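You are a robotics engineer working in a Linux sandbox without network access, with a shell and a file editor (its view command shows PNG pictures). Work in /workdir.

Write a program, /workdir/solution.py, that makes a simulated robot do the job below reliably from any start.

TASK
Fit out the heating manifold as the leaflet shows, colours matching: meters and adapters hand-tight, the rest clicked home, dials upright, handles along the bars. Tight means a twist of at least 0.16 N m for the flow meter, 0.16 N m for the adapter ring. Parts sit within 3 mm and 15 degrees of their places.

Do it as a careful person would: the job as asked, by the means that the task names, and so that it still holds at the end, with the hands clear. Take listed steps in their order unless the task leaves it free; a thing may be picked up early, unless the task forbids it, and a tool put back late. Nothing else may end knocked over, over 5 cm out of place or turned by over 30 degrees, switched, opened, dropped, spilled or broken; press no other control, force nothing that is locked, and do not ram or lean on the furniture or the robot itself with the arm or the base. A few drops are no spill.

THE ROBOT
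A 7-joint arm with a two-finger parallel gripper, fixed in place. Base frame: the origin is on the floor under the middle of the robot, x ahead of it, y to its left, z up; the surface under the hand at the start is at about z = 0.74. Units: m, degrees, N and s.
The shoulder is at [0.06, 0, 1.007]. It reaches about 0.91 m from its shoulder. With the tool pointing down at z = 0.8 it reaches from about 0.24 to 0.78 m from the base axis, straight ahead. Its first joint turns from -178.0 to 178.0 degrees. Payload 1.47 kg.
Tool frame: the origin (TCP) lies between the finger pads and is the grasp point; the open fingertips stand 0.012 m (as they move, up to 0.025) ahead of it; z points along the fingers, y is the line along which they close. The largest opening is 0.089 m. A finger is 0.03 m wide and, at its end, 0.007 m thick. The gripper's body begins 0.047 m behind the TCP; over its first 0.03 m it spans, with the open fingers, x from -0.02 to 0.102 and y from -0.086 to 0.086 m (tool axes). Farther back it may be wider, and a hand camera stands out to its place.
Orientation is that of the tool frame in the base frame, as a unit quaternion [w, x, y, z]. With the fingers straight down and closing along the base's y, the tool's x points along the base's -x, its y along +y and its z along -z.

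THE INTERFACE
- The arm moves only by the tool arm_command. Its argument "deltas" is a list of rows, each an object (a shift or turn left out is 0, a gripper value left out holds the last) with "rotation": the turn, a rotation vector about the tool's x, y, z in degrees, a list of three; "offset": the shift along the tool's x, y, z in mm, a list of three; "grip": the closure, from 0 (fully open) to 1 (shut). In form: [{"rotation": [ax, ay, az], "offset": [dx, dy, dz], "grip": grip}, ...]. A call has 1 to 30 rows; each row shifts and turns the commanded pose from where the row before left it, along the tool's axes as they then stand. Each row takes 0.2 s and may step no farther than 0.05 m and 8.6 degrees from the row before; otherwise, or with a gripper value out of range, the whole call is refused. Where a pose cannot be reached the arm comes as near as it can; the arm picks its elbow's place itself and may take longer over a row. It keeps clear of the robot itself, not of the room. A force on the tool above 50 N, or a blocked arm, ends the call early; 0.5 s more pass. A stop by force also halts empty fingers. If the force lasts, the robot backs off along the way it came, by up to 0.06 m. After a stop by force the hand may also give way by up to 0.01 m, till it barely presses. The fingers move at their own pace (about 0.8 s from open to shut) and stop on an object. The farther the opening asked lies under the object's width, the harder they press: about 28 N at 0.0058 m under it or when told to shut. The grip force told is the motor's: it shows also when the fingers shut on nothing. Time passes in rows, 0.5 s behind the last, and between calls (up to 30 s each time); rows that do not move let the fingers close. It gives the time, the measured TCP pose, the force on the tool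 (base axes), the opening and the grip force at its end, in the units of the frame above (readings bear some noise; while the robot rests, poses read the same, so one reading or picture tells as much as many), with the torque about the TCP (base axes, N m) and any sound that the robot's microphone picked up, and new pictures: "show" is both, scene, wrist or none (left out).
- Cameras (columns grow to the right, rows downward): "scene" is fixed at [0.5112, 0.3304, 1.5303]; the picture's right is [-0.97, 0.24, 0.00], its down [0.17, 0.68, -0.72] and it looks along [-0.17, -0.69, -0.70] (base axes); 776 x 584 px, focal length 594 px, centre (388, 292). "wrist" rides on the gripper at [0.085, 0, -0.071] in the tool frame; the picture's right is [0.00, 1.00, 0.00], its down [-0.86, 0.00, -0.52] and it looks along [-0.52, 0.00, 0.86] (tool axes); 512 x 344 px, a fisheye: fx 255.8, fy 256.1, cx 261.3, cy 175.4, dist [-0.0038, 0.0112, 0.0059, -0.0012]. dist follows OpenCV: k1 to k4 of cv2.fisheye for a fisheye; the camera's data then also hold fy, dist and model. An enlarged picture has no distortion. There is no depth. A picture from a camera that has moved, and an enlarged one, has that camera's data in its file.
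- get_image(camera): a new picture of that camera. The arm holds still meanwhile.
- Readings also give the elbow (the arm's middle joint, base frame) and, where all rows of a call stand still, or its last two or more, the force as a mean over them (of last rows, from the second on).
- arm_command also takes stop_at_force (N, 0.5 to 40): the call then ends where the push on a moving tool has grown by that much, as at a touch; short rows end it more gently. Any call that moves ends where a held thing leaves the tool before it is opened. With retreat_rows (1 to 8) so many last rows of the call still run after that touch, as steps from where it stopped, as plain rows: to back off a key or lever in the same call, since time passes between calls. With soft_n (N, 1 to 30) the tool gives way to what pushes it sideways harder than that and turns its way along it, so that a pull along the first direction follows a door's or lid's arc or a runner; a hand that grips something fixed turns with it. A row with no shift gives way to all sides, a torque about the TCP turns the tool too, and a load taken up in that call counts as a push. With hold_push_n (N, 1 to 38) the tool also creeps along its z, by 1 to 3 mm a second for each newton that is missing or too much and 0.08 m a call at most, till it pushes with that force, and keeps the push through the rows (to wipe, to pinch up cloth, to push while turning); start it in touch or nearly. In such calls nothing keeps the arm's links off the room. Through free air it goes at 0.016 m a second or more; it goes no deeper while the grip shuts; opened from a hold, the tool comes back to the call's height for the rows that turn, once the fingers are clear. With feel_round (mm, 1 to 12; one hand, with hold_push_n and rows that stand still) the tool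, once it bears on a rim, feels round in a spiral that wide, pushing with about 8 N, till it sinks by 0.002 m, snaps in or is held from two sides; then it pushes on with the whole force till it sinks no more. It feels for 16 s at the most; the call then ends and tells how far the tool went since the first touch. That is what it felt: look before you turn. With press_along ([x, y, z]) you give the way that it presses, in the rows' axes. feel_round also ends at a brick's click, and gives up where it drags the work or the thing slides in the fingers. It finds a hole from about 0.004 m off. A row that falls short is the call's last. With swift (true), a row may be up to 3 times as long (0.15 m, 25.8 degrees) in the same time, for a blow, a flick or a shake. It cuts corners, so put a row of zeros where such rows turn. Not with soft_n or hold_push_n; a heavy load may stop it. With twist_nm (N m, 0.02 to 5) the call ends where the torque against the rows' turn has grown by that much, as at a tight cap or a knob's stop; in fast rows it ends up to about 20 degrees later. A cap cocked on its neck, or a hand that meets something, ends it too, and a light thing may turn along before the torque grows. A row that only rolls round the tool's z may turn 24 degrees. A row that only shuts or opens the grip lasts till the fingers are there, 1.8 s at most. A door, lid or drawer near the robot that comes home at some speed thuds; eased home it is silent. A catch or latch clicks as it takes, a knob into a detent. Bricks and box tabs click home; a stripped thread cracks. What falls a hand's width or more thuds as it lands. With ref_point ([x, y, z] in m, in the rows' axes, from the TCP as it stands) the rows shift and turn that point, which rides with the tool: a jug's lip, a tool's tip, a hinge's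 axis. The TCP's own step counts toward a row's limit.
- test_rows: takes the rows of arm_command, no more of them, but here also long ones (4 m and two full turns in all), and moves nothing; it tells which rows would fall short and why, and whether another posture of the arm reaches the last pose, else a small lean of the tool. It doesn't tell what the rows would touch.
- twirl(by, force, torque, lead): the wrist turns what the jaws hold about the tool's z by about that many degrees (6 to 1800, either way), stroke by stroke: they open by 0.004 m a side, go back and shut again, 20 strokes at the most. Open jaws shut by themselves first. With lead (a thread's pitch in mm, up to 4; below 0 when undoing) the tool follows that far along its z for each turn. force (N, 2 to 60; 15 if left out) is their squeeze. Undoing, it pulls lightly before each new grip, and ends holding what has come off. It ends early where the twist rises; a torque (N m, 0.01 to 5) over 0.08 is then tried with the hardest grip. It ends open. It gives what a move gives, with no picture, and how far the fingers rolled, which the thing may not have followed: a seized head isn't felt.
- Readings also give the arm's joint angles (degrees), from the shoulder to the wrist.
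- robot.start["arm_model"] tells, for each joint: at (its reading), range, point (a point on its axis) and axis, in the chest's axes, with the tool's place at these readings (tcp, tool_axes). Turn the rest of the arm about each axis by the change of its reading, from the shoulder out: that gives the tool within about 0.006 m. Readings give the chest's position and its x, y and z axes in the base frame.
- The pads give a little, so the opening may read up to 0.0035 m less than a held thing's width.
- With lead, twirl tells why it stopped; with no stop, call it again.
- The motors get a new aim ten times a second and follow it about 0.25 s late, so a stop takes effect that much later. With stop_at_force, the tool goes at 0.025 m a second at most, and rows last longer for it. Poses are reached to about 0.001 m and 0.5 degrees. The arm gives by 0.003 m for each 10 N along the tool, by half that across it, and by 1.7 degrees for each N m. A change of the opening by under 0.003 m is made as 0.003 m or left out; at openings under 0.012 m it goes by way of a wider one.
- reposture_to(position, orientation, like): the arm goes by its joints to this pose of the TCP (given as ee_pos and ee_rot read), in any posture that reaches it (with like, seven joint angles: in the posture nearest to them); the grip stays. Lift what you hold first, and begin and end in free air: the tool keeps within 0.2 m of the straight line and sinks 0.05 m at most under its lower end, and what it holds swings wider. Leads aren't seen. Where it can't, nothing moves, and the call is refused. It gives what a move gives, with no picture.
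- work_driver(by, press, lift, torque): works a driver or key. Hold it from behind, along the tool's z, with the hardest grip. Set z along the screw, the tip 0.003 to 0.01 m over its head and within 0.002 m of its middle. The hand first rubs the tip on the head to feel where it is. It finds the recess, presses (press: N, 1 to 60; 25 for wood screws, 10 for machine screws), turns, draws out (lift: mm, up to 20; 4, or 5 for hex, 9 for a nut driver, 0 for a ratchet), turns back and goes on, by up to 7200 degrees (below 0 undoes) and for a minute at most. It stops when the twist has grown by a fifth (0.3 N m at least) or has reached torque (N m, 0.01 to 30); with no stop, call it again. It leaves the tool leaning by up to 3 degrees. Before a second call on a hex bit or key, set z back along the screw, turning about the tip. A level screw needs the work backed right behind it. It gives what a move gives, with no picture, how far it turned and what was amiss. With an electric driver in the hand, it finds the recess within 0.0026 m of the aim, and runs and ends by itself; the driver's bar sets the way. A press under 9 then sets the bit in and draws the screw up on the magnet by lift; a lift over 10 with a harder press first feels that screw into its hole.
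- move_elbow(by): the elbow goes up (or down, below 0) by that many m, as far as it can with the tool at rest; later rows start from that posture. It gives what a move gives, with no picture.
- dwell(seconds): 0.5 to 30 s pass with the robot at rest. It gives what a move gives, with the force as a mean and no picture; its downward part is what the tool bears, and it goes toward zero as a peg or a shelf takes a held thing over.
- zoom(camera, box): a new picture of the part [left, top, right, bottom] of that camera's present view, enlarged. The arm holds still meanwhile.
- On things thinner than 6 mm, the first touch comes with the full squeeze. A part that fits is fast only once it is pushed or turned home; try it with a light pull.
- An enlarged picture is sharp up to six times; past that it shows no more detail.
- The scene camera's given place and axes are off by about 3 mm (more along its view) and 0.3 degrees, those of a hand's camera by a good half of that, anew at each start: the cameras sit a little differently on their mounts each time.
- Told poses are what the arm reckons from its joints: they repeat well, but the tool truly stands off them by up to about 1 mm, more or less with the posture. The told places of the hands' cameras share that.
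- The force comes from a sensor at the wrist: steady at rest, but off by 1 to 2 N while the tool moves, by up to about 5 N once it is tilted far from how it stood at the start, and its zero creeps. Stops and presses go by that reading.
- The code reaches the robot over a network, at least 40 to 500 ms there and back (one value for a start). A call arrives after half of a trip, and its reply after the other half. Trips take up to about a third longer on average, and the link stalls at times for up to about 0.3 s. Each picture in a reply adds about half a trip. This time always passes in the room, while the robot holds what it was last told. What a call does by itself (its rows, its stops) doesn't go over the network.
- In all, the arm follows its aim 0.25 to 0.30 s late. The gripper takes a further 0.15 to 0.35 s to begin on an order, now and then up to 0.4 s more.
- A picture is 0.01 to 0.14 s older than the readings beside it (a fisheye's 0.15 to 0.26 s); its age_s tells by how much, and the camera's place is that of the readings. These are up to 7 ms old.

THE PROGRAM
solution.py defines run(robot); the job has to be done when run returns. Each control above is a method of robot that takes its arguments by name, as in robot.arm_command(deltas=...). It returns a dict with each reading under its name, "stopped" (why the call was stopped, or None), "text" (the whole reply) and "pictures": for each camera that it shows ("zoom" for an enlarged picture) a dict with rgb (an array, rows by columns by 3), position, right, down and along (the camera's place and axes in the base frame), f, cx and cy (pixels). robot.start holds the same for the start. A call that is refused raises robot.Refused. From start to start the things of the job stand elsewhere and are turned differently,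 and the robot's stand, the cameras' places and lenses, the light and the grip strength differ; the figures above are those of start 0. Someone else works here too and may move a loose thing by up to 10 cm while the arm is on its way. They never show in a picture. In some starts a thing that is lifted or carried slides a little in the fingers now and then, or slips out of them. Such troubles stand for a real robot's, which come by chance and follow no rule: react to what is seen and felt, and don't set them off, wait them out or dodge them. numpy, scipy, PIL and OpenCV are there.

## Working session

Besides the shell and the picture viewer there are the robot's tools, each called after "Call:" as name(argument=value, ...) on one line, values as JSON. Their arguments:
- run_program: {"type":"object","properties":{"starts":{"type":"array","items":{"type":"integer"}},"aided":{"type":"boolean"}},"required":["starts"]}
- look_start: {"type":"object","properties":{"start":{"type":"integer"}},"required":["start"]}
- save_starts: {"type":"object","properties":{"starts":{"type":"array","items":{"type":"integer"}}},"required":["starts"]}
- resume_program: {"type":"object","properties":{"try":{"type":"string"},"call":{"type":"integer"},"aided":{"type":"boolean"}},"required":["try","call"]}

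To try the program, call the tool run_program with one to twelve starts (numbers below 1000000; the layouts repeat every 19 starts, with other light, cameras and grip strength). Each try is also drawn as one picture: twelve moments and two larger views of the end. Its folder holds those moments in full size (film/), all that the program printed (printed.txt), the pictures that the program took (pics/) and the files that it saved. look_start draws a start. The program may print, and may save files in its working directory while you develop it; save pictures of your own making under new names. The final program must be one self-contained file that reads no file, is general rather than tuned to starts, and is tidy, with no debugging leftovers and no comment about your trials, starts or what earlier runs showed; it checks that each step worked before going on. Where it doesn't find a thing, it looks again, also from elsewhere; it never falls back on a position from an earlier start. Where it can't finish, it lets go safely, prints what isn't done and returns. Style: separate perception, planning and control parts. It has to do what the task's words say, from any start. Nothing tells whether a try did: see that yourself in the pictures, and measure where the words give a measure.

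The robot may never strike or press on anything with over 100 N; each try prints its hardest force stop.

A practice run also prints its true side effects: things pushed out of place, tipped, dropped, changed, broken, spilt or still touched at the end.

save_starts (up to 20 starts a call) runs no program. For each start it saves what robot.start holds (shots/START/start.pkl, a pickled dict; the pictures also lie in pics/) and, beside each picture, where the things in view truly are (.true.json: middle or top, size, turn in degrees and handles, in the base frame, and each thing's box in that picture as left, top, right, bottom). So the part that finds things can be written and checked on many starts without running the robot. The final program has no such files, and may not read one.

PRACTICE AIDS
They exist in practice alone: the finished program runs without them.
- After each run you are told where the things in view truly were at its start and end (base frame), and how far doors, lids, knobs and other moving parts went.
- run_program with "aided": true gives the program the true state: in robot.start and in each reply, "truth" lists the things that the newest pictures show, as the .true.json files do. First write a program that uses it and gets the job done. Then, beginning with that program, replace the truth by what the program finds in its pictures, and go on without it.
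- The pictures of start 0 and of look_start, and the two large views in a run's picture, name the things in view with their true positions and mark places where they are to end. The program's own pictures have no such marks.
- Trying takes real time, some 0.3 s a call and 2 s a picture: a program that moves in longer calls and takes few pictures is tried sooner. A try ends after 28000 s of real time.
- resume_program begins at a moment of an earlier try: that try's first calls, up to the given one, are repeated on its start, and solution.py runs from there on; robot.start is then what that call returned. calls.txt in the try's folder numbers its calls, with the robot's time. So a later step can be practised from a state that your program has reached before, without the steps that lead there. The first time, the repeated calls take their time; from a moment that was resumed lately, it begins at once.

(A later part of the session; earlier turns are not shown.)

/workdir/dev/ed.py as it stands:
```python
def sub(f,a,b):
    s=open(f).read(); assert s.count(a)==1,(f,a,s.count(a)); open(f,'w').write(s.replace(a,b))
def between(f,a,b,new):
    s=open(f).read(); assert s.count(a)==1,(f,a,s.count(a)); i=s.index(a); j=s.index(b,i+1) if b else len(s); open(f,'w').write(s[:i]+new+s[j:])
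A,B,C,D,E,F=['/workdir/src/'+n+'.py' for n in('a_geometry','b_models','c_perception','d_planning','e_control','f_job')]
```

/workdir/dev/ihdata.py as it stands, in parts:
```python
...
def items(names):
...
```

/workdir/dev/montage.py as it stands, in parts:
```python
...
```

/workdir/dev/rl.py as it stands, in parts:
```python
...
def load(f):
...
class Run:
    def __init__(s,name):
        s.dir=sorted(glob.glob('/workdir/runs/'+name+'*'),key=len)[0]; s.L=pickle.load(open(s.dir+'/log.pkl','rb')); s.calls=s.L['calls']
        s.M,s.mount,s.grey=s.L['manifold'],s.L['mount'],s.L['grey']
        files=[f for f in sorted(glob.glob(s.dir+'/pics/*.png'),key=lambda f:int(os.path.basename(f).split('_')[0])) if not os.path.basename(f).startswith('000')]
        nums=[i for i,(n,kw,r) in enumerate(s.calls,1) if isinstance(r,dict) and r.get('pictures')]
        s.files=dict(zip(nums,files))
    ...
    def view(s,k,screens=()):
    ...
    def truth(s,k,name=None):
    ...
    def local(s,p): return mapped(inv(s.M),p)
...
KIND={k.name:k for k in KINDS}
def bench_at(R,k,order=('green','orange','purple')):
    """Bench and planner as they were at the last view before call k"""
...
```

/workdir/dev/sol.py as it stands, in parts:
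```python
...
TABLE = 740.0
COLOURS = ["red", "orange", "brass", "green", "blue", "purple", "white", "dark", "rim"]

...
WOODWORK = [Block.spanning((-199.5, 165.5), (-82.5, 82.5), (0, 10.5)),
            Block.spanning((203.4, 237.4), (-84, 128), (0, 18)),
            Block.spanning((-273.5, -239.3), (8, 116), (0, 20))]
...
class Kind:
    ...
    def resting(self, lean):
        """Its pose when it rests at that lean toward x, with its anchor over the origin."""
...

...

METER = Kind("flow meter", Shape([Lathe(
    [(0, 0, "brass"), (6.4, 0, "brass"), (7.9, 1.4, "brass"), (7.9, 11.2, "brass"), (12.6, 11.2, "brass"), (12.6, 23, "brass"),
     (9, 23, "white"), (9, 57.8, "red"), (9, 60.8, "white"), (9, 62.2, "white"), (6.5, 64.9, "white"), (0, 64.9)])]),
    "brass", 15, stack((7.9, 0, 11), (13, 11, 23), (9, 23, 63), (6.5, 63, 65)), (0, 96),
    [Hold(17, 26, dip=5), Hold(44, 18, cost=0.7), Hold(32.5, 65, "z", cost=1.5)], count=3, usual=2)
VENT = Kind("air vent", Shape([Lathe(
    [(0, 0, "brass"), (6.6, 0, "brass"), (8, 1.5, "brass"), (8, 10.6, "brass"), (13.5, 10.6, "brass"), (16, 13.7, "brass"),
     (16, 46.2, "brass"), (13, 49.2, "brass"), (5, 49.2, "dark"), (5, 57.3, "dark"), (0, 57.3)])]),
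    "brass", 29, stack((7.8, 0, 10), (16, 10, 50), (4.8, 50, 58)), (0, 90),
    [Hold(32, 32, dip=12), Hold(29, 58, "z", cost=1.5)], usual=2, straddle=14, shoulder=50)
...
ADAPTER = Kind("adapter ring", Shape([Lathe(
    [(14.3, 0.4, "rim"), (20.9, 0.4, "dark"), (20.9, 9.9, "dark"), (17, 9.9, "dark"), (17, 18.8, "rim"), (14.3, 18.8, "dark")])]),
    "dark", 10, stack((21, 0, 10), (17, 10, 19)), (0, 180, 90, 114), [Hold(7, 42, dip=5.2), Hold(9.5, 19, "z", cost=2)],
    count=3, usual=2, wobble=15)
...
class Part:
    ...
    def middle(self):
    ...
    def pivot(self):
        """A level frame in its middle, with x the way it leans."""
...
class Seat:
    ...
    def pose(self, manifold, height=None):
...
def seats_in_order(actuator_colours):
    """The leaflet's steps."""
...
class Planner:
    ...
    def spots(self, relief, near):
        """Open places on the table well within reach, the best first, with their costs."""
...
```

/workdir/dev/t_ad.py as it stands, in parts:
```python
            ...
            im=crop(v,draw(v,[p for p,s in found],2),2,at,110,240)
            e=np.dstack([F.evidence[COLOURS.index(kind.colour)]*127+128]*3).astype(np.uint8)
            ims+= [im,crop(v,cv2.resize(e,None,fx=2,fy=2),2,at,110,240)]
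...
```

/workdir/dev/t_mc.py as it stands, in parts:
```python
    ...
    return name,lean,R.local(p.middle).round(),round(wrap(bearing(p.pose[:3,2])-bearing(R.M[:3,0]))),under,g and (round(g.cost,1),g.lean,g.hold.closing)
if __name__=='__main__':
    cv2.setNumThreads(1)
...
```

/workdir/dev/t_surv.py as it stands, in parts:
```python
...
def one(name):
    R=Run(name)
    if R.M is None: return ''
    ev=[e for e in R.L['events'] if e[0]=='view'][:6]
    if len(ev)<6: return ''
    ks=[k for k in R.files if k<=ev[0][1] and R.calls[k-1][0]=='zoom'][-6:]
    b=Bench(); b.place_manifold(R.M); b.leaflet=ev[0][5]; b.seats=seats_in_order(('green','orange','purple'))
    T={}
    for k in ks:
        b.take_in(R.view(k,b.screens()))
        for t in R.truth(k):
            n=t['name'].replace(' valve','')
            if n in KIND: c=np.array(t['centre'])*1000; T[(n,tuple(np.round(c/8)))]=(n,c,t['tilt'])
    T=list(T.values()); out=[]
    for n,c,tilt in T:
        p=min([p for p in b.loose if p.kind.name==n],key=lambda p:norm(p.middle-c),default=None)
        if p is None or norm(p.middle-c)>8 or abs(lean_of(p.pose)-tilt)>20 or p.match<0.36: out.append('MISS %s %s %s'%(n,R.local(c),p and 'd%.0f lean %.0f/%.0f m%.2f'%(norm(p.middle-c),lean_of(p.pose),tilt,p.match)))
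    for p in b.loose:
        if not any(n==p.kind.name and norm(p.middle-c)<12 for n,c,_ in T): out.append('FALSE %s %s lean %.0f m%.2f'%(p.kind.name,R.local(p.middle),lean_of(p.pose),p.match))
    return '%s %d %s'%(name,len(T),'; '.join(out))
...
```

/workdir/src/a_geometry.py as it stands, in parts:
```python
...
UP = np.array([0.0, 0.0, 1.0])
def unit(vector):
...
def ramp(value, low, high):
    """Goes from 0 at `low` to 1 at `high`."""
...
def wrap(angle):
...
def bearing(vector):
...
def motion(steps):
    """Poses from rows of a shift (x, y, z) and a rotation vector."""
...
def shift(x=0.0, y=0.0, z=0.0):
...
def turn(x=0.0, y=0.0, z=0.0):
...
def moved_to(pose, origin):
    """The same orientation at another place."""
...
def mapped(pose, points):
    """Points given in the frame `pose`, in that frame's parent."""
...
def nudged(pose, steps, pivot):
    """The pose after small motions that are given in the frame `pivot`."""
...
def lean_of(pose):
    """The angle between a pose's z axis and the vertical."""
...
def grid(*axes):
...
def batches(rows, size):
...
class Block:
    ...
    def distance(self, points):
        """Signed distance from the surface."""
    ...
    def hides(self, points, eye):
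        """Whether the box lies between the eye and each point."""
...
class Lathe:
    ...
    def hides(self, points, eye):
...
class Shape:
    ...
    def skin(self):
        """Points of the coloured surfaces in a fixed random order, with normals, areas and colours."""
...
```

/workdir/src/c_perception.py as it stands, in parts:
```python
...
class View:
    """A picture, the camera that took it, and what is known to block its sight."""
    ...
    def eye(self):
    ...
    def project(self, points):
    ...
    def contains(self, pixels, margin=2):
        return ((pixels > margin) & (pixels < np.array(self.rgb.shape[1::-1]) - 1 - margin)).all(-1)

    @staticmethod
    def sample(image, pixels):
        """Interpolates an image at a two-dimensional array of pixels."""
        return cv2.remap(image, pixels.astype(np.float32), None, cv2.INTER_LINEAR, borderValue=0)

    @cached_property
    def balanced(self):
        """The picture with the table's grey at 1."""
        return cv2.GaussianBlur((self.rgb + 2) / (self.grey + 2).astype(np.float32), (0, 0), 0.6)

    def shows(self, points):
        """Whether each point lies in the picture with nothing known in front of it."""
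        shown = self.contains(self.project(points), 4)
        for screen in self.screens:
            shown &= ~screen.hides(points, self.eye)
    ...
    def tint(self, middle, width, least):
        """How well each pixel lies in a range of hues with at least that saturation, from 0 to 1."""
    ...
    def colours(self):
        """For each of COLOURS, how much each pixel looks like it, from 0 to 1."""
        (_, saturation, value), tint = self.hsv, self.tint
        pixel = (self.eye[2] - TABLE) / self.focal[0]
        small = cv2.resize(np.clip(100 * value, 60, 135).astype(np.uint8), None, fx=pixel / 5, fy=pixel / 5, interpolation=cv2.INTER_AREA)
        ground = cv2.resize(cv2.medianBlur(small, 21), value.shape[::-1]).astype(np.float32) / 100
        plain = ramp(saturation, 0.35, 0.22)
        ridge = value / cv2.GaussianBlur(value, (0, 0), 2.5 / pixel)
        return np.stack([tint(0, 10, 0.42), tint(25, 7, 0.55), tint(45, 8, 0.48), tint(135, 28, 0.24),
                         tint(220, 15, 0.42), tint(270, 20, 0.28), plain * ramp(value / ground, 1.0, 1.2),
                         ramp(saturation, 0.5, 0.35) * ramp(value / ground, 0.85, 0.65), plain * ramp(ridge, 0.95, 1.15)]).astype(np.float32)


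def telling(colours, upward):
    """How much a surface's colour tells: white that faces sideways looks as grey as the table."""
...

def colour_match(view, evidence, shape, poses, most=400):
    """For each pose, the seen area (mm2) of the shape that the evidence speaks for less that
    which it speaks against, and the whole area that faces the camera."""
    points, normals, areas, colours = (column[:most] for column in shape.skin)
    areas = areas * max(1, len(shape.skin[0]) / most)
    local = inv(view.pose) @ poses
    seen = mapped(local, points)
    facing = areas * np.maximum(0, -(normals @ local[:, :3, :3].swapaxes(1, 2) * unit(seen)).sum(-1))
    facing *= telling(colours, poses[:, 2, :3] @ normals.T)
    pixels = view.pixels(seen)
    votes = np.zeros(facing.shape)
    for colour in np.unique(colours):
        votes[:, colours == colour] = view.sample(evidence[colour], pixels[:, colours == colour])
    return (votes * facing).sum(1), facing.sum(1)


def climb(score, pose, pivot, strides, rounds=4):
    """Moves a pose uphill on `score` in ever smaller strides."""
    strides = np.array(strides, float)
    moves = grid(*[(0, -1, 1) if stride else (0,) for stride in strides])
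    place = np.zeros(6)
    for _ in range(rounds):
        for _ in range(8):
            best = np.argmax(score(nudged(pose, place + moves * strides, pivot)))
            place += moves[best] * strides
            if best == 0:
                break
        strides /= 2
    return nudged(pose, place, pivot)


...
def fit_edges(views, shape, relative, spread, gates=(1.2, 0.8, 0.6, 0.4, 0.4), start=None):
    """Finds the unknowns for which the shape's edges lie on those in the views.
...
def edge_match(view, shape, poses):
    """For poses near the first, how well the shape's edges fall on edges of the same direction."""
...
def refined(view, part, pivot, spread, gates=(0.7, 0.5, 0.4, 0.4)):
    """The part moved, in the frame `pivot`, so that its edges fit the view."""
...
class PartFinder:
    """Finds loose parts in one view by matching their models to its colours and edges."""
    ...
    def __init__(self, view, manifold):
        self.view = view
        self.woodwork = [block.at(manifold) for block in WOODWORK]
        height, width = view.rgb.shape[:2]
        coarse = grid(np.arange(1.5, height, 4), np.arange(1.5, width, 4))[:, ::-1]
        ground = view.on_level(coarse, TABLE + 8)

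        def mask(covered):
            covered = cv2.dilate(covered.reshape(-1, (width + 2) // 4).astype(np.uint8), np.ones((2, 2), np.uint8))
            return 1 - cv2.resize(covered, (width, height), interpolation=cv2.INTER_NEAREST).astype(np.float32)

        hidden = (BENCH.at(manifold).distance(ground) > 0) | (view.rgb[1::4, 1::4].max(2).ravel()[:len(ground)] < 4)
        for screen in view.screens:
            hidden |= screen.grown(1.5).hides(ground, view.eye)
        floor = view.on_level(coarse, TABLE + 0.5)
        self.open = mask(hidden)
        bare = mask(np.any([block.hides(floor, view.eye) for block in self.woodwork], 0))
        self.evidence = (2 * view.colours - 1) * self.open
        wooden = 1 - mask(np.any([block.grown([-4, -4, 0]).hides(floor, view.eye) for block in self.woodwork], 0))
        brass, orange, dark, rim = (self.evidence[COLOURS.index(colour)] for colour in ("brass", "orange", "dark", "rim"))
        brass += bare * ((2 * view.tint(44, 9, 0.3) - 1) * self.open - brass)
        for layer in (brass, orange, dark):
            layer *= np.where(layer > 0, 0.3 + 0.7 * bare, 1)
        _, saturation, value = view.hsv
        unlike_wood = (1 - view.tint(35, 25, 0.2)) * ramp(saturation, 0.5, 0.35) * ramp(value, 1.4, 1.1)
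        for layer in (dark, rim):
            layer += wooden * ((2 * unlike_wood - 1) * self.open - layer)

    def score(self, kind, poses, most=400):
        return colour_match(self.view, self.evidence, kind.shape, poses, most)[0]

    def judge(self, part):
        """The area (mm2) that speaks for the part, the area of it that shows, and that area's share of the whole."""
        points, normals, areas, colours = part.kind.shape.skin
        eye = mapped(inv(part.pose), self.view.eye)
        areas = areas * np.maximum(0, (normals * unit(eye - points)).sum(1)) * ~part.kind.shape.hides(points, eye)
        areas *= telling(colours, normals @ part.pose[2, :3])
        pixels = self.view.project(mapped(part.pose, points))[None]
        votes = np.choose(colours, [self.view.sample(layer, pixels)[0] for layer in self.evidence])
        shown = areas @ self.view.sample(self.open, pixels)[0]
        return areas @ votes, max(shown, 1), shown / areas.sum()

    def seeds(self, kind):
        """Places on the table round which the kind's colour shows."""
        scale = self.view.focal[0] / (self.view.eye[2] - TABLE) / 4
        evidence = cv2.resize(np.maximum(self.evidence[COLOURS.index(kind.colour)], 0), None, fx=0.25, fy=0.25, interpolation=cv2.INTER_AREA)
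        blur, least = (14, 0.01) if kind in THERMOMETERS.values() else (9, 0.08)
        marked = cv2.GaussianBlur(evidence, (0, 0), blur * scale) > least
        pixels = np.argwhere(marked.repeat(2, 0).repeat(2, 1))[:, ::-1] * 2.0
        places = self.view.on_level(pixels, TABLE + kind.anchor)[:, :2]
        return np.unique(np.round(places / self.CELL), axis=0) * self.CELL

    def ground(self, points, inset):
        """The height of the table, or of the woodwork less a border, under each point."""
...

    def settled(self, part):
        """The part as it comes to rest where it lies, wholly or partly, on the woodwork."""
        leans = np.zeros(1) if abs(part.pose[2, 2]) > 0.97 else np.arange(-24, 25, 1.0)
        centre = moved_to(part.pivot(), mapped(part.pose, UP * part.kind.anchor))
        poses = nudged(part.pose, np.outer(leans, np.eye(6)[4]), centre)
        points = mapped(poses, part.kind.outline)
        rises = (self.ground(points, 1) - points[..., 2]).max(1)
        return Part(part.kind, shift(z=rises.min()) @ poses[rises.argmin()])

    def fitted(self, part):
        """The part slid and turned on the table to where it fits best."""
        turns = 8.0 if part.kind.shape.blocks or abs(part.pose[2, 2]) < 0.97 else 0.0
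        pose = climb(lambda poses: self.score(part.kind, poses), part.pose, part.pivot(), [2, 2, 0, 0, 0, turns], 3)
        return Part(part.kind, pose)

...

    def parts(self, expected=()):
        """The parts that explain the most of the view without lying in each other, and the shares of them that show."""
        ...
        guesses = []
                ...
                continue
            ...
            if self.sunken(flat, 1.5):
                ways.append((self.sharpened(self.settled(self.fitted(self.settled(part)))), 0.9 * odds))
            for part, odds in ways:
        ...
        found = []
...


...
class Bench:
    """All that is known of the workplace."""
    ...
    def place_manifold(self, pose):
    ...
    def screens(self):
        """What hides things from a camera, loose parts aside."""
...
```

View /workdir/view/m.png

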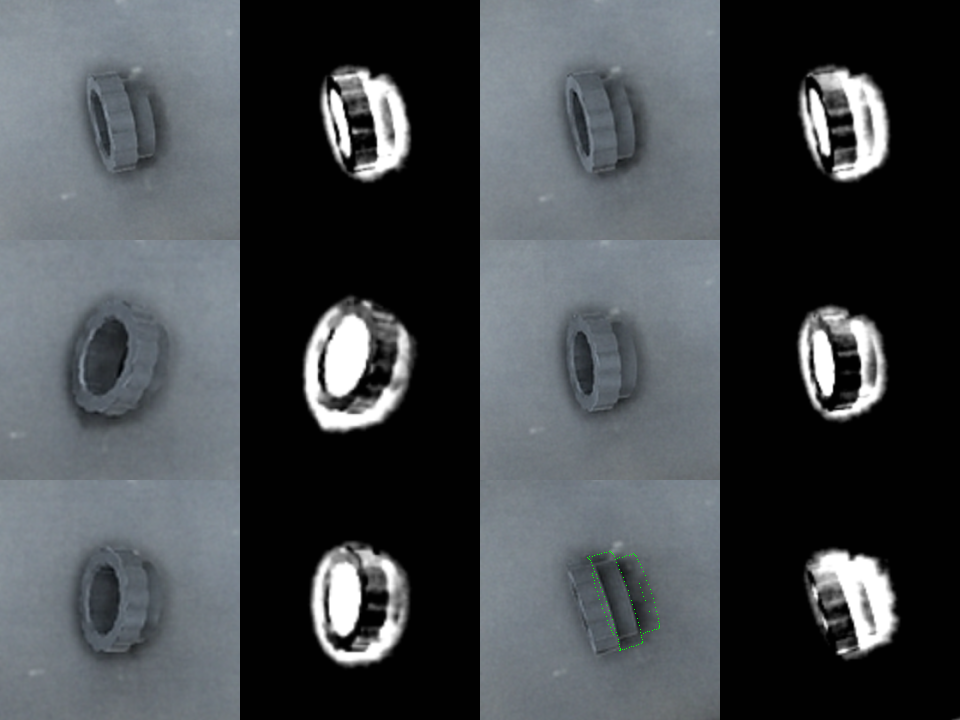

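```bash
cd /workdir/dev; cat > t_fall.py <<'E'
# benchmark on parts that lie in odd ways: t_fall.py [make] [kind words]
from rl import *
from multiprocessing import Pool
def make():
    cases=[]
    for d in sorted(glob.glob('/workdir/runs/0*')):
        if not os.path.exists(d+'/log.pkl'): continue
        name=os.path.basename(d)
        try: R=Run(name); views=[e for e in R.L['events'] if e[0]=='view' and len(e)>=7]
        except Exception: continue
        if not views or R.M is None: continue
        first=[(t['name'],np.array(t['centre'])*1000) for e in views[:6] for t in R.truth(e[1])]; spots=[]
        for e in views[6:]:
            if e[1] not in R.files: continue
            v=None
            for t in R.truth(e[1]):
                n=t['name'].replace(' valve',''); p=np.array(t['centre'])*1000; q=R.local(p)
                if n not in KIND or not -5<q[2]<50 or any(a==t['name'] and norm(p-b)<3 for a,b in first): continue
                wood=min(w.distance(q*[1,1,0]+[0,0,3]) for w in WOODWORK)<22
                if not wood and min(abs(t['tilt']-l) for l in KIND[n].rests[:KIND[n].usual if n[-6:]=='handle' or n in('flow meter','air vent') else 1])<4: continue
                s=[s for s in spots if s[0]==n and norm(s[1]-p)<3]
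                if s and s[0][2]>=4: continue
                if v is None: b,_=bench_at(R,e[1]); v=R.view(e[1],b.screens())
                if not(v.contains(v.project(p),40) and v.shows(p+np.array([[0,0,8],[8,0,8],[-8,0,8],[0,8,8],[0,-8,8]])).mean()>0.7): continue
                if s: s[0][2]+=1
                else: spots.append([n,p,1])
                cases.append((name,e[1],n,p,t['tilt'],wood))
    pickle.dump(cases,open('/workdir/dev/fall.pkl','wb')); print(len(cases))
def test(job):
    name,cases=job; R=Run(name); out=[]; memo={}
    for _,k,n,p,tilt,wood in cases:
        if k not in memo:
            b,_=bench_at(R,k); v=R.view(k,b.screens()); memo={k:PartFinder(v,R.M).parts()}
        near=[(f,s) for f,s in memo[k] if norm(f.middle-p)<30]
        f=min(near,key=lambda e:norm(e[0].middle-p)+50*(e[0].kind.name!=n),default=(None,))[0]
        ok=f is not None and f.kind.name==n and norm(f.middle-p)<6.5 and abs(lean_of(f.pose)-tilt)<14
        out.append(((name[1:3]+'_'+name[9:],n,tuple(np.round(R.local(p)/3).astype(int)*3),tilt),k,ok,f and (f.kind.name==n,norm(f.middle-p),lean_of(f.pose),f.match)))
    return out
if __name__=='__main__':
    if 'make' in sys.argv: make(); sys.exit()
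    cases=[c for c in pickle.load(open('/workdir/dev/fall.pkl','rb')) if len(sys.argv)<2 or any(w in c[2] for w in sys.argv[1:])]
    jobs=[(n,[c for c in cases if c[0]==n]) for n in sorted({c[0] for c in cases})]
    res=[r for rs in Pool(2).map(test,jobs,1) for r in rs]; groups={}
    for key,k,ok,f in res: groups.setdefault(key,[]).append((k,ok,f))
    for key,g in groups.items():
        if not all(ok and f[3]>0.36 for _,ok,f in g):
            print(key[0],key[1][:14],list(map(int,key[2])),'t',key[3],' | '.join('#%d %s'%(k,'-' if f is None else ('' if ok else 'X ' if f[0] else 'KIND ')+'%.0f/%.0f m%.2f'%f[1:]) for k,ok,f in g))
    print('ok',sum(r[2] for r in res),'sure',sum(r[2] and r[3][3]>0.36 for r in res),'of',len(res),'groups',len(groups))
E
export OMP_NUM_THREADS=1; time python3 t_fall.py make; time python3 t_fall.py | tee /tmp/fall0.txt
```

```text
142
18_1 locking collar [258, 384, 18] t 90 #1521 -
19_18 locking collar [369, 21, 12] t 20 #451 X 5/180 m0.69 | #454 X 6/0 m0.65
19_18 green actuator [-444, -282, 21] t 90 #762 1/90 m0.53 | #766 4/90 m0.34
19_21 flow meter [3, -114, 15] t 81 #235 X 4/96 m0.55 | #238 X 5/96 m0.50
19_23 red handle [-213, 117, 15] t 90 #1060 X 5/108 m0.55 | #1063 KIND 6/90 m0.62
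19_28 orange actuato [-327, 15, 21] t 90 #650 2/90 m0.54 | #653 X 7/90 m0.30
19_36 locking collar [-207, -189, 9] t 180 #900 X 1/0 m0.73 | #903 1/180 m0.71
19_36 red handle [-171, -249, 15] t 180 #1807 1/180 m0.54 | #1810 1/180 m0.57 | #1820 X 1/0 m0.65 | #1824 0/180 m0.55
19_36 red handle [-207, -180, 15] t 180 #1855 X 1/0 m0.66 | #1858 0/180 m0.57 | #1868 X 1/0 m0.65 | #1871 0/180 m0.57
21_38 flow meter [-3, -15, 24] t 96 #295 KIND 17/180 m0.45 | #358 KIND 18/180 m0.33 | #365 KIND 14/138 m0.30 | #368 KIND 14/138 m0.31
21_38 flow meter [0, -12, 24] t 96 #434 KIND 17/180 m0.37 | #438 KIND 13/180 m0.33 | #441 KIND 15/138 m0.32 | #444 KIND 17/180 m0.31
21_38 flow meter [-60, 9, 24] t 96 #441 KIND 19/0 m0.37 | #444 KIND 16/162 m0.36 | #490 KIND 18/0 m0.41 | #494 KIND 19/180 m0.37
21_39 adapter ring [84, 156, 18] t 114 #684 - | #688 - | #692 - | #700 -
21_39 red thermomete [-387, 297, 18] t 90 #1121 KIND 11/90 m0.42 | #1142 KIND 10/90 m0.52 | #1174 KIND 11/90 m0.59 | #1180 KIND 10/90 m0.49
21_46 flow meter [-60, 69, 24] t 96 #309 - | #313 - | #319 - | #338 -
21_46 flow meter [-57, 63, 24] t 96 #1291 -
ok 105 sure 104 of 142 groups 56
real	0m11.457s
user	0m10.870s
sys	0m0.257s

real	4m19.940s
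user	8m22.495s
sys	0m1.810s
```

```bash
cd /workdir/dev; cp -r ../src ../src_v3; python3 - <<'E'
from ed import *
between(C,'def colour_match(view','def climb(','''def colour_votes(view, evidence, colours, pixels, upward):
    """What the evidence says of rows of surface points; grey ones look dark unless they face upward."""
    votes = np.zeros(upward.shape)
    for colour in np.unique(colours):
        these = colours == colour
        votes[:, these] = view.sample(evidence[colour], pixels[:, these])
        if COLOURS[colour] == "grey":
            votes[:, these] += ramp(upward[:, these], 0.5, 0.1) * (view.sample(evidence[COLOURS.index("dark")], pixels[:, these]) - votes[:, these])
    return votes


def colour_match(view, evidence, shape, poses, most=400):
    """For each pose, the seen area (mm2) of the shape that the evidence speaks for less that
    which it speaks against, and the whole area that faces the camera."""
    points, normals, areas, colours = (column[:most] for column in shape.skin)
    areas = areas * max(1, len(shape.skin[0]) / most)
    local, upward = inv(view.pose) @ poses, poses[:, 2, :3] @ normals.T
    seen = mapped(local, points)
    facing = areas * np.maximum(0, -(normals @ local[:, :3, :3].swapaxes(1, 2) * unit(seen)).sum(-1)) * telling(colours, upward)
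    return (colour_votes(view, evidence, colours, view.pixels(seen), upward) * facing).sum(1), facing.sum(1)


''')
sub(C,'''        areas *= telling(colours, normals @ part.pose[2, :3])
        pixels = self.view.project(mapped(part.pose, points))[None]
        votes = np.choose(colours, [self.view.sample(layer, pixels)[0] for layer in self.evidence])
''','''        upward, pixels = normals @ part.pose[2, :3], self.view.project(mapped(part.pose, points))[None]
        areas *= telling(colours, upward)
        votes = colour_votes(self.view, self.evidence, colours, pixels, upward[None])[0]
''')
sub(C,'''brass, orange, dark, rim = (self.evidence[COLOURS.index(colour)] for colour in ("brass", "orange", "dark", "rim"))''','''brass, orange, dark, grey = (self.evidence[COLOURS.index(colour)] for colour in ("brass", "orange", "dark", "grey"))''')
sub(C,'for layer in (dark, rim):','for layer in (dark, grey):')
sub(C,'ridge = value / cv2.GaussianBlur(value, (0, 0), 2.5 / pixel)','ridge = value / np.minimum(*(cv2.GaussianBlur(value, (0, 0), blur / pixel) for blur in (2.5, 6)))')
sub(B,'"dark", "rim"]','"dark", "grey"]')
sub(B,'''[(14.3, 0.4, "rim"), (20.9, 0.4, "dark"), (20.9, 9.9, "dark"), (17, 9.9, "dark"), (17, 18.8, "rim"), (14.3, 18.8, "dark")]''','''[(14.3, 0.4, "grey"), (20.9, 0.4, "grey"), (20.9, 9.9, "dark"), (17, 9.9, "dark"), (17, 18.8, "grey"), (14.3, 18.8, "dark")]''')
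E
python3 -c "import build"; export OMP_NUM_THREADS=1; sed -i 's/COLOURS.index(kind.colour)/COLOURS.index(sys.argv[6] if len(sys.argv)>6 else kind.colour)/' t_ad.py; python3 t_ad.py 021_start39 84,157,18 684 760 "adapter ring" grey | grep -vE "guess.* (0|180) \[|edge 0.1"
```

```text
684 d 317 [('adapter ring', array([ 91.5, 155.1,  20.7]), 90, 'm0.30')]
    guess [ 91.9 153.1  20.7] 90 [396.2 942.9   1. ] [442.5 943.8   1. ] edge 0.30
    guess [ 87.5 152.8  19.1] 114 [ 74.9 926.5   1. ] [208.8 921.6   1. ] edge 0.28
    guess [ 88.4 158.6  19.1] 114 [ 257.4 1250.6    1. ] [ 281.4 1256.9    1. ] edge 0.26
688 d 338 [('adapter ring', array([ 91.6, 153.9,  20.7]), 90, 'm0.30')]
    guess [ 92.4 153.1  20.7] 90 [431.1 939.1   1. ] [442.6 942.4   1. ] edge 0.30
    guess [ 92.3 153.1  20.7] 90 [437.4 939.2   1. ] [442.8 942.5   1. ] edge 0.30
    guess [ 86.5 157.6  19.1] 114 [116.  996.3   1. ] [ 74.7 976.5   1. ] edge 0.27
    guess [ 87.3 152.8  19.1] 114 [ 233.  1259.9    1. ] [ 198.8 1263.6    1. ] edge 0.27
692 d 424 [('adapter ring', array([ 79.6, 154. ,  20.7]), 90, 'm0.34')]
    guess [ 78.3 155.4  20.7] 90 [525.7 940.2   1. ] [570.8 945.4   1. ] edge 0.30
    guess [ 73.8 160.9  20.7] 90 [185.7 784.2   1. ] [193.  833.8   1. ] edge 0.21
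    guess [ 73.5 159.4  19.1] 114 [140.5 964.5   1. ] [ 42.1 941.8   1. ] edge 0.25
    guess [ 79.7 148.8  19.1] 114 [ 411.  1172.4    1. ] [ 483.4 1232.8    1. ] edge 0.31
    guess [ 78.2 147.5  19.1] 114 [  53.3 1249.1    1. ] [ 157.6 1237.4    1. ] edge 0.29
700 d 309 [('adapter ring', array([ 84.3, 156.6,  19.1]), 114, 'm0.34')]
    guess [ 90.7 158.5  19.1] 114 [ 125.3 1162.1    1. ] [ 121.8 1159.7    1. ] edge 0.21
    guess [ 84.6 156.8  19.1] 114 [ 436.2 1039.7    1. ] [ 452.2 1039.2    1. ] edge 0.42
704 d 404 [('adapter ring', array([ 84.2, 156.9,  19.1]), 114, 'm0.32')]
    guess [ 74.6 158.   20.7] 90 [196.8 822.6   1. ] [ 99.  802.4   1. ] edge 0.22
    guess [ 84.1 155.1  19.1] 114 [ 497.2 1210.6    1. ] [ 516.4 1211.7    1. ] edge 0.36
707 d 353 [('adapter ring', array([ 92.8, 155.4,  20.7]), 90, 'm0.29')]
    guess [ 92.9 156.1  20.7] 90 [ 542.3 1147.3    1. ] [ 536.6 1125.9    1. ] edge 0.28
    guess [ 88.4 157.7  20.7] 90 [ 266.1 1039.6    1. ] [ 143.1 1039.3    1. ] edge 0.25
    guess [ 91.8 160.6  20.7] 90 [ 473.8 1136.1    1. ] [ 458.  1140.3    1. ] edge 0.21
    guess [ 92.5 167.1  20.7] 90 [ 50.1 813.5   1. ] [-28.3 775.5   1. ] edge 0.07
    guess [ 94.  156.1  19.1] 114 [217.6 785.9   1. ] [159.6 781.1   1. ] edge 0.28
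    guess [ 93.7 156.5  19.1] 114 [230.  783.8   1. ] [139.7 781.1   1. ] edge 0.28
```

View /workdir/view/m.png

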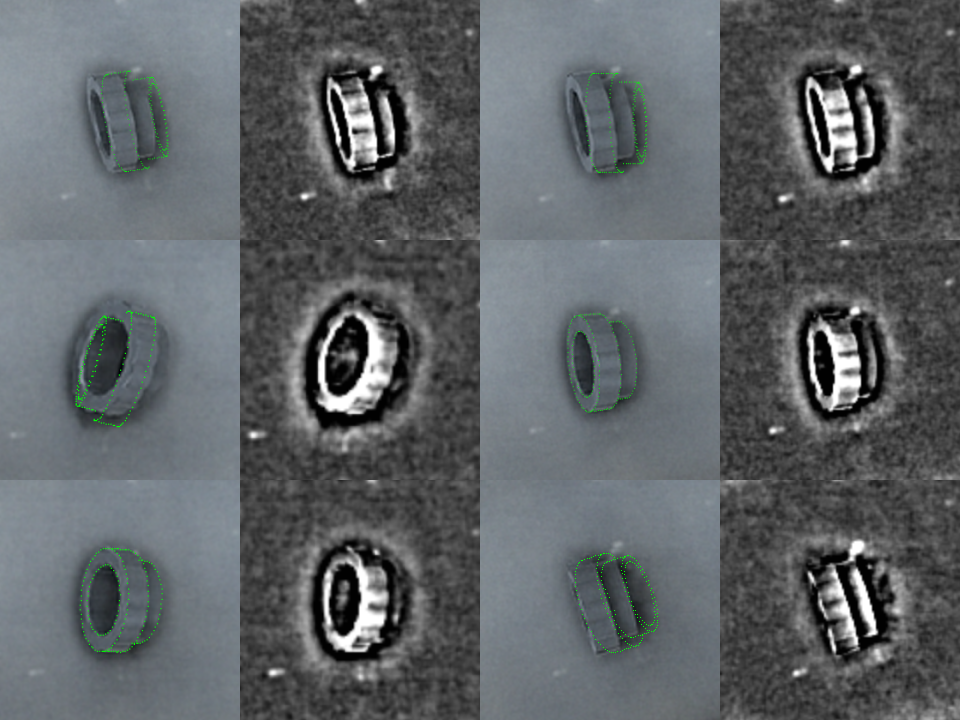

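```bash
cd /workdir/dev; grep -n "colour_match\|\.skin" ../src/*.py | cut -c1-170; cat t_surv.py
```

```text
../src/c_perception.py:119:def colour_match(view, evidence, shape, poses, most=400):
../src/c_perception.py:122:    points, normals, areas, colours = (column[:most] for column in shape.skin)
../src/c_perception.py:123:    areas = areas * max(1, len(shape.skin[0]) / most)
../src/c_perception.py:242:        return colour_match(view, {COLOURS.index("brass"): brass[view]}, MANIFOLD, poses, 400)[0]
../src/c_perception.py:327:    area, whole = colour_match(view, view.colours, kind.shape, poses)
../src/c_perception.py:379:    (area,), (whole,) = colour_match(view, view.colours, kind.shape, part.pose[None])
../src/c_perception.py:423:        return colour_match(self.view, self.evidence, kind.shape, poses, most)[0]
../src/c_perception.py:427:        points, normals, areas, colours = part.kind.shape.skin
../src/c_perception.py:475:            area, whole = colour_match(self.view, self.evidence, part.kind.shape, poses)
# regression: overview views of logged runs -> loose parts against the truth
from rl import *
import multiprocessing as mp
def one(name):
    R=Run(name)
    if R.M is None: return ''
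    ev=[e for e in R.L['events'] if e[0]=='view'][:6]
    if len(ev)<6: return ''
    ks=[k for k in R.files if k<=ev[0][1] and R.calls[k-1][0]=='zoom'][-6:]
    b=Bench(); b.place_manifold(R.M); b.leaflet=ev[0][5]; b.seats=seats_in_order(('green','orange','purple'))
    T={}
    for k in ks:
        b.take_in(R.view(k,b.screens()))
        for t in R.truth(k):
            n=t['name'].replace(' valve','')
            if n in KIND: c=np.array(t['centre'])*1000; T[(n,tuple(np.round(c/8)))]=(n,c,t['tilt'])
    T=list(T.values()); out=[]
    for n,c,tilt in T:
        p=min([p for p in b.loose if p.kind.name==n],key=lambda p:norm(p.middle-c),default=None)
        if p is None or norm(p.middle-c)>8 or abs(lean_of(p.pose)-tilt)>20 or p.match<0.36: out.append('MISS %s %s %s'%(n,R.local(c),p and 'd%.0f lean %.0f/%.0f m%.2f'%(norm(p.middle-c),lean_of(p.pose),tilt,p.match)))
    for p in b.loose:
        if not any(n==p.kind.name and norm(p.middle-c)<12 for n,c,_ in T): out.append('FALSE %s %s lean %.0f m%.2f'%(p.kind.name,R.local(p.middle),lean_of(p.pose),p.match))
    return '%s %d %s'%(name,len(T),'; '.join(out))
if __name__=='__main__':
    cv2.setNumThreads(1)
    names=[os.path.basename(d) for a in sys.argv[1:] for d in sorted(glob.glob('/workdir/runs/'+a))]
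    with mp.Pool(2) as P:
        for r in P.imap(one,names):
            if r: print(r,flush=True)
```

```bash
cd /workdir/dev; cat > t_brass.py <<'E'
from rl import *
for d in sorted(glob.glob('/workdir/runs/0[12]*'))[-26::2]:
    name=os.path.basename(d)
    try: R=Run(name)
    except Exception: continue
    ev=[e for e in R.L['events'] if e[0]=='view'][:6]
    ks=[k for k in R.files if k<=ev[0][1] and R.calls[k-1][0]=='zoom'][-6:]
    b,_=bench_at(R,ev[5][1]); S={0:[],1:[],'b':[]}
    for k in ks:
        v=R.view(k,b.screens()); hsv=np.dstack(v.hsv)
        for i in (0,1):
            w=WOODWORK[i]; pts=mapped(R.M@w.pose,grid(np.arange(-w.half[0]+3,w.half[0]-3,2),np.arange(-w.half[1]+3,w.half[1]-3,2),[w.half[2]]))
            pts=pts[v.shows(pts)]
            if len(pts): S[i].append(v.sample(hsv,v.project(pts)[None])[0])
        for p in b.loose:
            if p.kind in (METER,VENT):
                pts,n,a,c=p.kind.shape.skin; eye=mapped(inv(p.pose),v.eye); m=(c==2)&((n*unit(eye-pts)).sum(1)>0.4)&~p.kind.shape.hides(pts,eye)
                pts=mapped(p.pose,pts[m]); pts=pts[v.shows(pts)]
                if len(pts): S['b'].append(v.sample(hsv,v.project(pts)[None])[0])
    print(name[4:],*['| %s h %s s %s'%(k,np.percentile(np.concatenate(s)[:,0],[10,50,90]).round().astype(int),(100*np.percentile(np.concatenate(s)[:,1],[10,50,90])).round().astype(int)) for k,s in S.items()])
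E
export OMP_NUM_THREADS=1; python3 t_brass.py
```

```text
start5 | 0 h [33 35 36] s [36 38 42] | 1 h [33 35 36] s [37 40 47] | b h [39 41 43] s [45 59 64]
start18 | 0 h [32 34 36] s [37 39 43] | 1 h [32 34 35] s [37 40 49] | b h [37 40 42] s [49 60 68]
start21 | 0 h [33 34 35] s [37 39 42] | 1 h [33 34 35] s [38 40 47] | b h [37 40 42] s [48 59 67]
start23 | 0 h [32 33 35] s [36 39 42] | 1 h [33 34 35] s [38 41 46] | b h [37 40 42] s [46 59 66]
start25 | 0 h [33 35 36] s [36 38 42] | 1 h [34 36 37] s [37 40 49] | b h [39 42 43] s [44 59 66]
start27 | 0 h [32 34 35] s [37 39 42] | 1 h [33 34 35] s [38 41 46] | b h [38 40 42] s [47 59 66]Traceback (most recent call last):
  File "/workdir/dev/t_brass.py", line 7, in <module>
    ks=[k for k in R.files if k<=ev[0][1] and R.calls[k-1][0]=='zoom'][-6:]
                                 ~~^^^
IndexError: list index out of range
```

```bash
cd /workdir/dev; python3 - <<'E'
from ed import *
sub(B,'(17, 9.9, "dark"), (17, 18.8, "grey")','(17, 9.9, "grey"), (17, 18.8, "grey")')
sub(A,'''    @cached_property
    def creases(self):''','''    def skin_from(self, eye):
        """That part of the skin which shows from `eye`."""
        shown = ~self.hides(self.skin[0], eye)
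        return [column[shown] for column in self.skin]

    @cached_property
    def creases(self):''')
sub(C,'def colour_match(view, evidence, shape, poses, most=400):','def colour_match(view, evidence, skin, poses, most=400):')
sub(C,'the seen area (mm2) of the shape that','the seen area (mm2) of the skin that')
sub(C,'''(column[:most] for column in shape.skin)
    areas = areas * max(1, len(shape.skin[0]) / most)''','''(column[:most] for column in skin)
    areas = areas * max(1, len(skin[0]) / most)''')
sub(C,'MANIFOLD, poses, 400)[0]','MANIFOLD.skin, poses)[0]')
sub(C,'colour_match(view, view.colours, kind.shape, poses)','colour_match(view, view.colours, kind.shape.skin, poses)')
sub(C,'colour_match(view, view.colours, kind.shape, part.pose[None])','colour_match(view, view.colours, kind.shape.skin, part.pose[None])')
between(C,'''        brass += bare * (''','''        _, saturation, value = view.hsv
        unlike_wood''','''        brass[:] = (2 * np.where(bare, view.tint(44, 9, 0.3), view.tint(47, 9, 0.53)) - 1) * self.open
        orange[:] = np.where(bare, orange, (2 * view.tint(23, 6, 0.66) - 1) * self.open)
        dark *= np.where(dark > 0, 0.3 + 0.7 * bare, 1)
''')
between(C,'    def score(self, kind','    def seeds(','''    def skin(self, part):
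        return part.kind.shape.skin_from(mapped(inv(part.pose), self.view.eye))

    def score(self, skin, poses, most=300):
        return colour_match(self.view, self.evidence, skin, poses, most)[0]

    def judge(self, part):
        """The area (mm2) that speaks for the part, the area of it that shows, and that area's share of the whole."""
        skin, pose = self.skin(part), part.pose[None]
        (area,), (whole,) = colour_match(self.view, self.evidence, skin, pose, 2000)
        (shown,), _ = colour_match(self.view, [self.open] * len(COLOURS), skin, pose, 2000)
        return area, max(shown, 1), shown / whole

''')
between(C,'    def settled(self','    def parts(self','''    def settled(self, part, along=0.0):
        """The part, slid so far the way it leans, as it comes to rest wholly or partly on the woodwork."""
        leans = np.zeros(1) if abs(part.pose[2, 2]) > 0.97 else np.arange(-32, 33, 1.0)
        centre = moved_to(part.pivot(), mapped(part.pose, UP * part.kind.anchor))
        poses = nudged(part.pose, grid([along], [0], [0], [0], leans, [0]), centre)
        points = mapped(poses, part.kind.outline)
        rises = (self.ground(points, 1) - points[..., 2]).max(1)
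        return Part(part.kind, shift(z=rises.min()) @ poses[rises.argmin()])

    def propped(self, part):
        """The different ways in which a part may lie that seems to reach into the woodwork."""
        ways = []
        for along in (0, -9, 9):
            way = self.settled(part, along)
            if all(abs(lean_of(way.pose) - lean_of(other.pose)) + abs(way.middle[2] - other.middle[2]) > 5 for other in ways):
                ways.append(way)
        return [self.sharpened(self.settled(self.fitted(way))) for way in ways]

    def fitted(self, part):
        """The part slid and turned on the table to where it fits best."""
        turns = 8.0 if part.kind.shape.blocks or abs(part.pose[2, 2]) < 0.97 else 0.0
        return Part(part.kind, climb(partial(self.score, self.skin(part)), part.pose, part.pivot(), [2, 2, 0, 0, 0, turns], 3))

    def sharpened(self, part):
        """The part slid and turned to where its edges fit as well."""
        turns = np.arange(-12, 13, 3) if part.kind.shape.blocks or abs(part.pose[2, 2]) < 0.97 else [0]
        steps = np.concatenate([np.zeros((1, 6)), grid(np.arange(-3, 4), np.arange(-3, 4), [0], [0], [0], turns)])
        poses = nudged(part.pose, steps, part.pivot())
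        area, whole = colour_match(self.view, self.evidence, self.skin(part), poses, 300)
        best = np.argmax(edge_match(self.view, part.kind.shape, poses) + 0.5 * area / whole)
        return refined(self.view, Part(part.kind, poses[best]), part.pivot(), [1, 1, 0, 0, 0, 3], (0.8, 0.6, 0.5))

    def guesses(self, kind):
        """Parts of this kind that might lie in the view, each with the odds of its way of resting."""
        places = self.seeds(kind)
        for lean in kind.rests if len(places) else ():
            headings = np.arange(0, 360, 18) if 0 < lean < 180 or kind.shape.blocks else np.zeros(1)
            poses = shift(places[:, 0], places[:, 1], TABLE)[:, None] @ turn(z=headings) @ kind.resting(lean)
            skin = kind.shape.skin_from(mapped(inv(kind.resting(lean)), 1e4 * UP))
            scores = np.concatenate([self.score(skin, batch.reshape(-1, 4, 4), 2000 // (len(headings) + 2))
                                     for batch in batches(poses, 100)]).reshape(poses.shape[:2])
            for _ in range(12):
                place, heading = np.unravel_index(scores.argmax(), scores.shape)
                if scores[place, heading] < 30:
                    break
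                scores[np.ix_(norm(places - places[place], axis=1) < 24, np.abs(wrap(headings - headings[heading])) < 100)] = 0
                yield self.fitted(Part(kind, poses[place, heading])), 1.0 if lean in kind.rests[:kind.usual] else 0.8

''')
sub(C,'''                ways.append((self.sharpened(self.settled(self.fitted(self.settled(part)))), 0.9 * odds))''','''                ways += [(way, 0.9 * odds) for way in self.propped(part)]''')
E
python3 -c "import build"; export OMP_NUM_THREADS=1; python3 t_ad.py 021_start39 84,157,18 684 760 "adapter ring" grey | grep -vE "guess"; python3 t_44.py | grep -v guess
```

```text
684 d 317 []
688 d 338 []
692 d 424 []
700 d 309 []
704 d 404 [('adapter ring', array([ 83.2, 153.8,   9.3]), 0, 'm0.29')]
707 d 353 []
310 [('flow meter', array([191.4,  25.1,  26.6]), 103, np.float64(0.36), np.float64(1.0))]
314 [('flow meter', array([193.7,  26.5,  25.7]), 103, np.float64(0.3), np.float64(1.0))]
318 [('flow meter', array([192.9,  23.4,  26.6]), 103, np.float64(0.32), np.float64(1.0))]
321 [('flow meter', array([190.7,  25.3,  26.9]), 102, np.float64(0.4), np.float64(0.91))]
324 [('flow meter', array([192.5,  23.2,  27.3]), 101, np.float64(0.38), np.float64(1.0))]
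328 [('flow meter', array([189.1,  23.4,  26.6]), 103, np.float64(0.37), np.float64(0.98))]
```

```bash
cd /workdir/dev; cat > t_x2.py <<'E'
from rl import *
M=motion([593.38, -129.67, 739.94, 0.0, -0.0, -89.94]); mount=motion([-0.77, -2.68, -2.74, 0.02, -0.22, 0.06])
b=Bench(); b.place_manifold(M); b.seats=seats_in_order(('green','orange','purple'))
vs=[View(load('/workdir/runs/021_start44/pics/%d_zoom.png'%n),mount,None,b.screens()) for n in (310,314,318,321,324,328)]
F=PartFinder(vs[4],M); p=[p for p,s in F.parts() if norm(p.middle-mapped(M,[190,25,20]))<30][0]
best=max(((sum(edge_match(v,METER.shape,q[None])[0] for v in vs),i,q) for i,q in enumerate(nudged(p.pose,grid([-4,-2,0,2,4],[-2,0,2],[-9,-6,-3,0],[0],[0,6,12,18,24],[0]),p.pivot()))))
q=Part(METER,best[2]); st,f=fit_edges(vs,METER.shape,lambda s,v:inv(v.pose)@nudged(q.pose,s,q.pivot()),[2,2,2,0,5,5],(1.5,1,.7,.5,.4))
q=Part(METER,nudged(q.pose,st,q.pivot())); print(mapped(inv(M),q.middle),lean_of(q.pose),bearing((inv(M)@q.pose)[:3,2]),f,mapped(inv(M)@q.pose,[0,0,65]))
for v in vs:
    F=PartFinder(v,M); print(np.array(F.judge(q)),'%.2f'%edge_match(v,METER.shape,q.pose[None])[0],[(mapped(inv(M),w.middle),round(lean_of(w.pose))) for g,o in F.guesses(METER) if norm(g.middle-q.middle)<25 and lean_of(g.pose)>50 for w in F.propped(g)])
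R=Run('021_start39'); b,_=bench_at(R,700); v=R.view(700,b.screens()); F=PartFinder(v,R.M); at=mapped(R.M,[84.4,157.1,18.8])
ps=[Part(ADAPTER,moved_to(turn(z=h)@turn(y=114),at)@shift(z=-9.5)) for h in range(0,360,3)]; p=max(ps,key=lambda p:edge_match(v,ADAPTER.shape,p.pose[None])[0])
for k in (684,692,700,704,707):
    v=R.view(k,b.screens()); F=PartFinder(v,R.M); sk=F.skin(p); r=np.hypot(*sk[0][:,:2].T); z=sk[0][:,2]
    print(k,np.array(F.judge(p)),'%.2f'%edge_match(v,ADAPTER.shape,p.pose[None])[0],[(n,np.array(colour_match(v,F.evidence,[c[m] for c in sk],p.pose[None],2000)).ravel().round()) for n,m in dict(bottom=z<.5,band=(r>20.8),neck=(abs(r-17)<.05),bore=r<14.4,shoulder=abs(z-9.9)<.01,top=z>18.7).items() if m.any()])
E
export OMP_NUM_THREADS=1; python3 t_x2.py | sed 's/array//g'
```

```text
[194.4  22.8  22.9] 120.79826255016265 143.6702753260054 0.8536096256684492 [171.9  39.3   6.3]
[ 651.  1085.8    1. ] 0.52 [(([191.4,  25.1,  26.6]), 103), (([191.3,  25.2,  26.6]), 103)]
[ 535.4 1020.6    1. ] 0.50 [(([193.7,  26.5,  25.7]), 103), (([194. ,  26.7,  26.6]), 103), (([193.1,  26.7,  25.2]), 102)]
[587.6 856.7   1. ] 0.50 [(([192.9,  23.4,  26.6]), 103), (([192. ,  24.5,  29.3]), 95), (([191.2,  25.7,  27.3]), 99)]
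[ 548.8 1048.1    0.9] 0.47 [(([189.7,  26.1,  28.6]), 96), (([190.7,  25.3,  26.9]), 102)]
[ 548.2 1144.9    1. ] 0.56 [(([192.5,  23.2,  27.3]), 101), (([189.9,  24.1,  30.6]), 91)]
[ 538.8 1101.2    1. ] 0.46 [(([192.1,  22.2,  26.6]), 103), (([189.1,  23.4,  26.6]), 103)]
684 [168.  901.8   1. ] 0.41 [('bottom', ([ 30., 130.])), ('band', ([ 85., 368.])), ('neck', ([-61., 243.])), ('bore', ([114., 161.])), ('shoulder', ([0., 0.])), ('top', ([0., 0.]))]
692 [ 370.9 1237.7    1. ] 0.37 [('bottom', ([104., 428.])), ('band', ([  1., 299.])), ('neck', ([-93., 129.])), ('bore', ([359., 383.])), ('top', ([0., 0.]))]
700 [ 215.9 1039.7    1. ] 0.42 [('bottom', ([ 61., 232.])), ('band', ([ 74., 351.])), ('neck', ([-111.,  211.])), ('bore', ([192., 245.])), ('shoulder', ([0., 0.])), ('top', ([0., 0.]))]
704 [ 310.3 1212.3    1. ] 0.37 [('bottom', ([ 93., 352.])), ('band', ([ 24., 326.])), ('neck', ([-120.,  186.])), ('bore', ([313., 349.])), ('top', ([0., 0.]))]
707 [  2.5 769.9   1. ] 0.31 [('bottom', ([-0.,  2.])), ('band', ([-20., 378.])), ('neck', ([-34., 290.])), ('bore', ([ 57., 100.])), ('shoulder', ([0., 0.])), ('top', ([0., 0.]))]
```

```bash
cd /workdir/dev; python3 - <<'E'
from ed import *
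sub(C,'ridge = value / np.minimum(*(cv2.GaussianBlur(value, (0, 0), blur / pixel) for blur in (2.5, 6)))','ridge = value / cv2.morphologyEx(value, cv2.MORPH_OPEN, np.ones((int(7 / pixel) * 2 + 1,) * 2))')
sub(C,'plain * ramp(ridge, 0.95, 1.15)','plain * ramp(ridge, 1.06, 1.24)')
sub(C,'''            votes[:, these] += ramp(upward[:, these], 0.5, 0.1) * (view.sample(evidence[COLOURS.index("dark")], pixels[:, these]) - votes[:, these])
''','''            dark = view.sample(evidence[COLOURS.index("dark")], pixels[:, these])
            votes[:, these] += ramp(upward[:, these], 0.8, 0.4) * np.maximum(dark - votes[:, these], 0)
''')
sub(C,'grey ones look dark unless they face upward','grey ones may look dark unless they face upward')
between(C,'    def settled(self','    def fitted(self','''    def settled(self, part):
        """The part raised or lowered till it bears on the table or the woodwork."""
        points = mapped(part.pose, part.kind.outline)
        return Part(part.kind, shift(z=(self.ground(points, 4) - points[:, 2]).max()) @ part.pose)

    def propped(self, part):
        """The ways in which a part may lie wholly or partly on the woodwork, with their odds."""
        leans = np.zeros(1) if abs(part.pose[2, 2]) > 0.97 else np.arange(-32, 33, 8)
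        ways = [self.settled(Part(part.kind, pose)) for pose in nudged(part.pose, np.outer(leans, np.eye(6)[4]), part.pivot())]
        heights = np.array([mapped(way.pose, UP * part.kind.anchor)[2] for way in ways])
        return [(self.sharpened(self.settled(self.fitted(way))), 0.9 - 0.015 * above)
                for way, above in zip(ways, heights - heights.min()) if above < 7]

''')
sub(C,'ways += [(way, 0.9 * odds) for way in self.propped(part)]','ways += [(way, odds * more) for way, more in self.propped(part)]')
E
python3 -c "import build"; export OMP_NUM_THREADS=1; python3 t_ad.py 021_start39 84,157,18 684 760 "adapter ring" grey | grep -vE "guess"; time python3 t_44.py | grep -v guess
```

```text
684 d 317 [('adapter ring', array([ 84.3, 156.3,  19.1]), 114, 'm0.44')]
688 d 338 [('adapter ring', array([ 84.2, 156.5,  19.1]), 114, 'm0.47')]
692 d 424 [('adapter ring', array([ 82.8, 150.8,  19.1]), 114, 'm0.33')]
700 d 309 [('adapter ring', array([ 84.3, 156.5,  19.1]), 114, 'm0.39')]
704 d 404 [('adapter ring', array([ 83.2, 152.4,  19.1]), 114, 'm0.34')]
707 d 353 [('adapter ring', array([ 92.4, 155.9,  20.7]), 90, 'm0.34')]
310 [('flow meter', array([194.1,  22.8,  23.6]), 120, np.float64(0.49), np.float64(1.0))]
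314 [('flow meter', array([193.9,  24.7,  24. ]), 112, np.float64(0.35), np.float64(1.0))]
318 [('flow meter', array([193. ,  23.3,  26.3]), 104, np.float64(0.31), np.float64(1.0))]
321 [('flow meter', array([192.7,  24. ,  24.9]), 112, np.float64(0.43), np.float64(0.91))]
324 [('flow meter', array([194.3,  22.6,  23.6]), 120, np.float64(0.44), np.float64(1.0))]
328 [('flow meter', array([193.8,  22.9,  23.6]), 120, np.float64(0.41), np.float64(1.0))]
real	0m42.579s
user	0m42.902s
sys	0m0.392s
```

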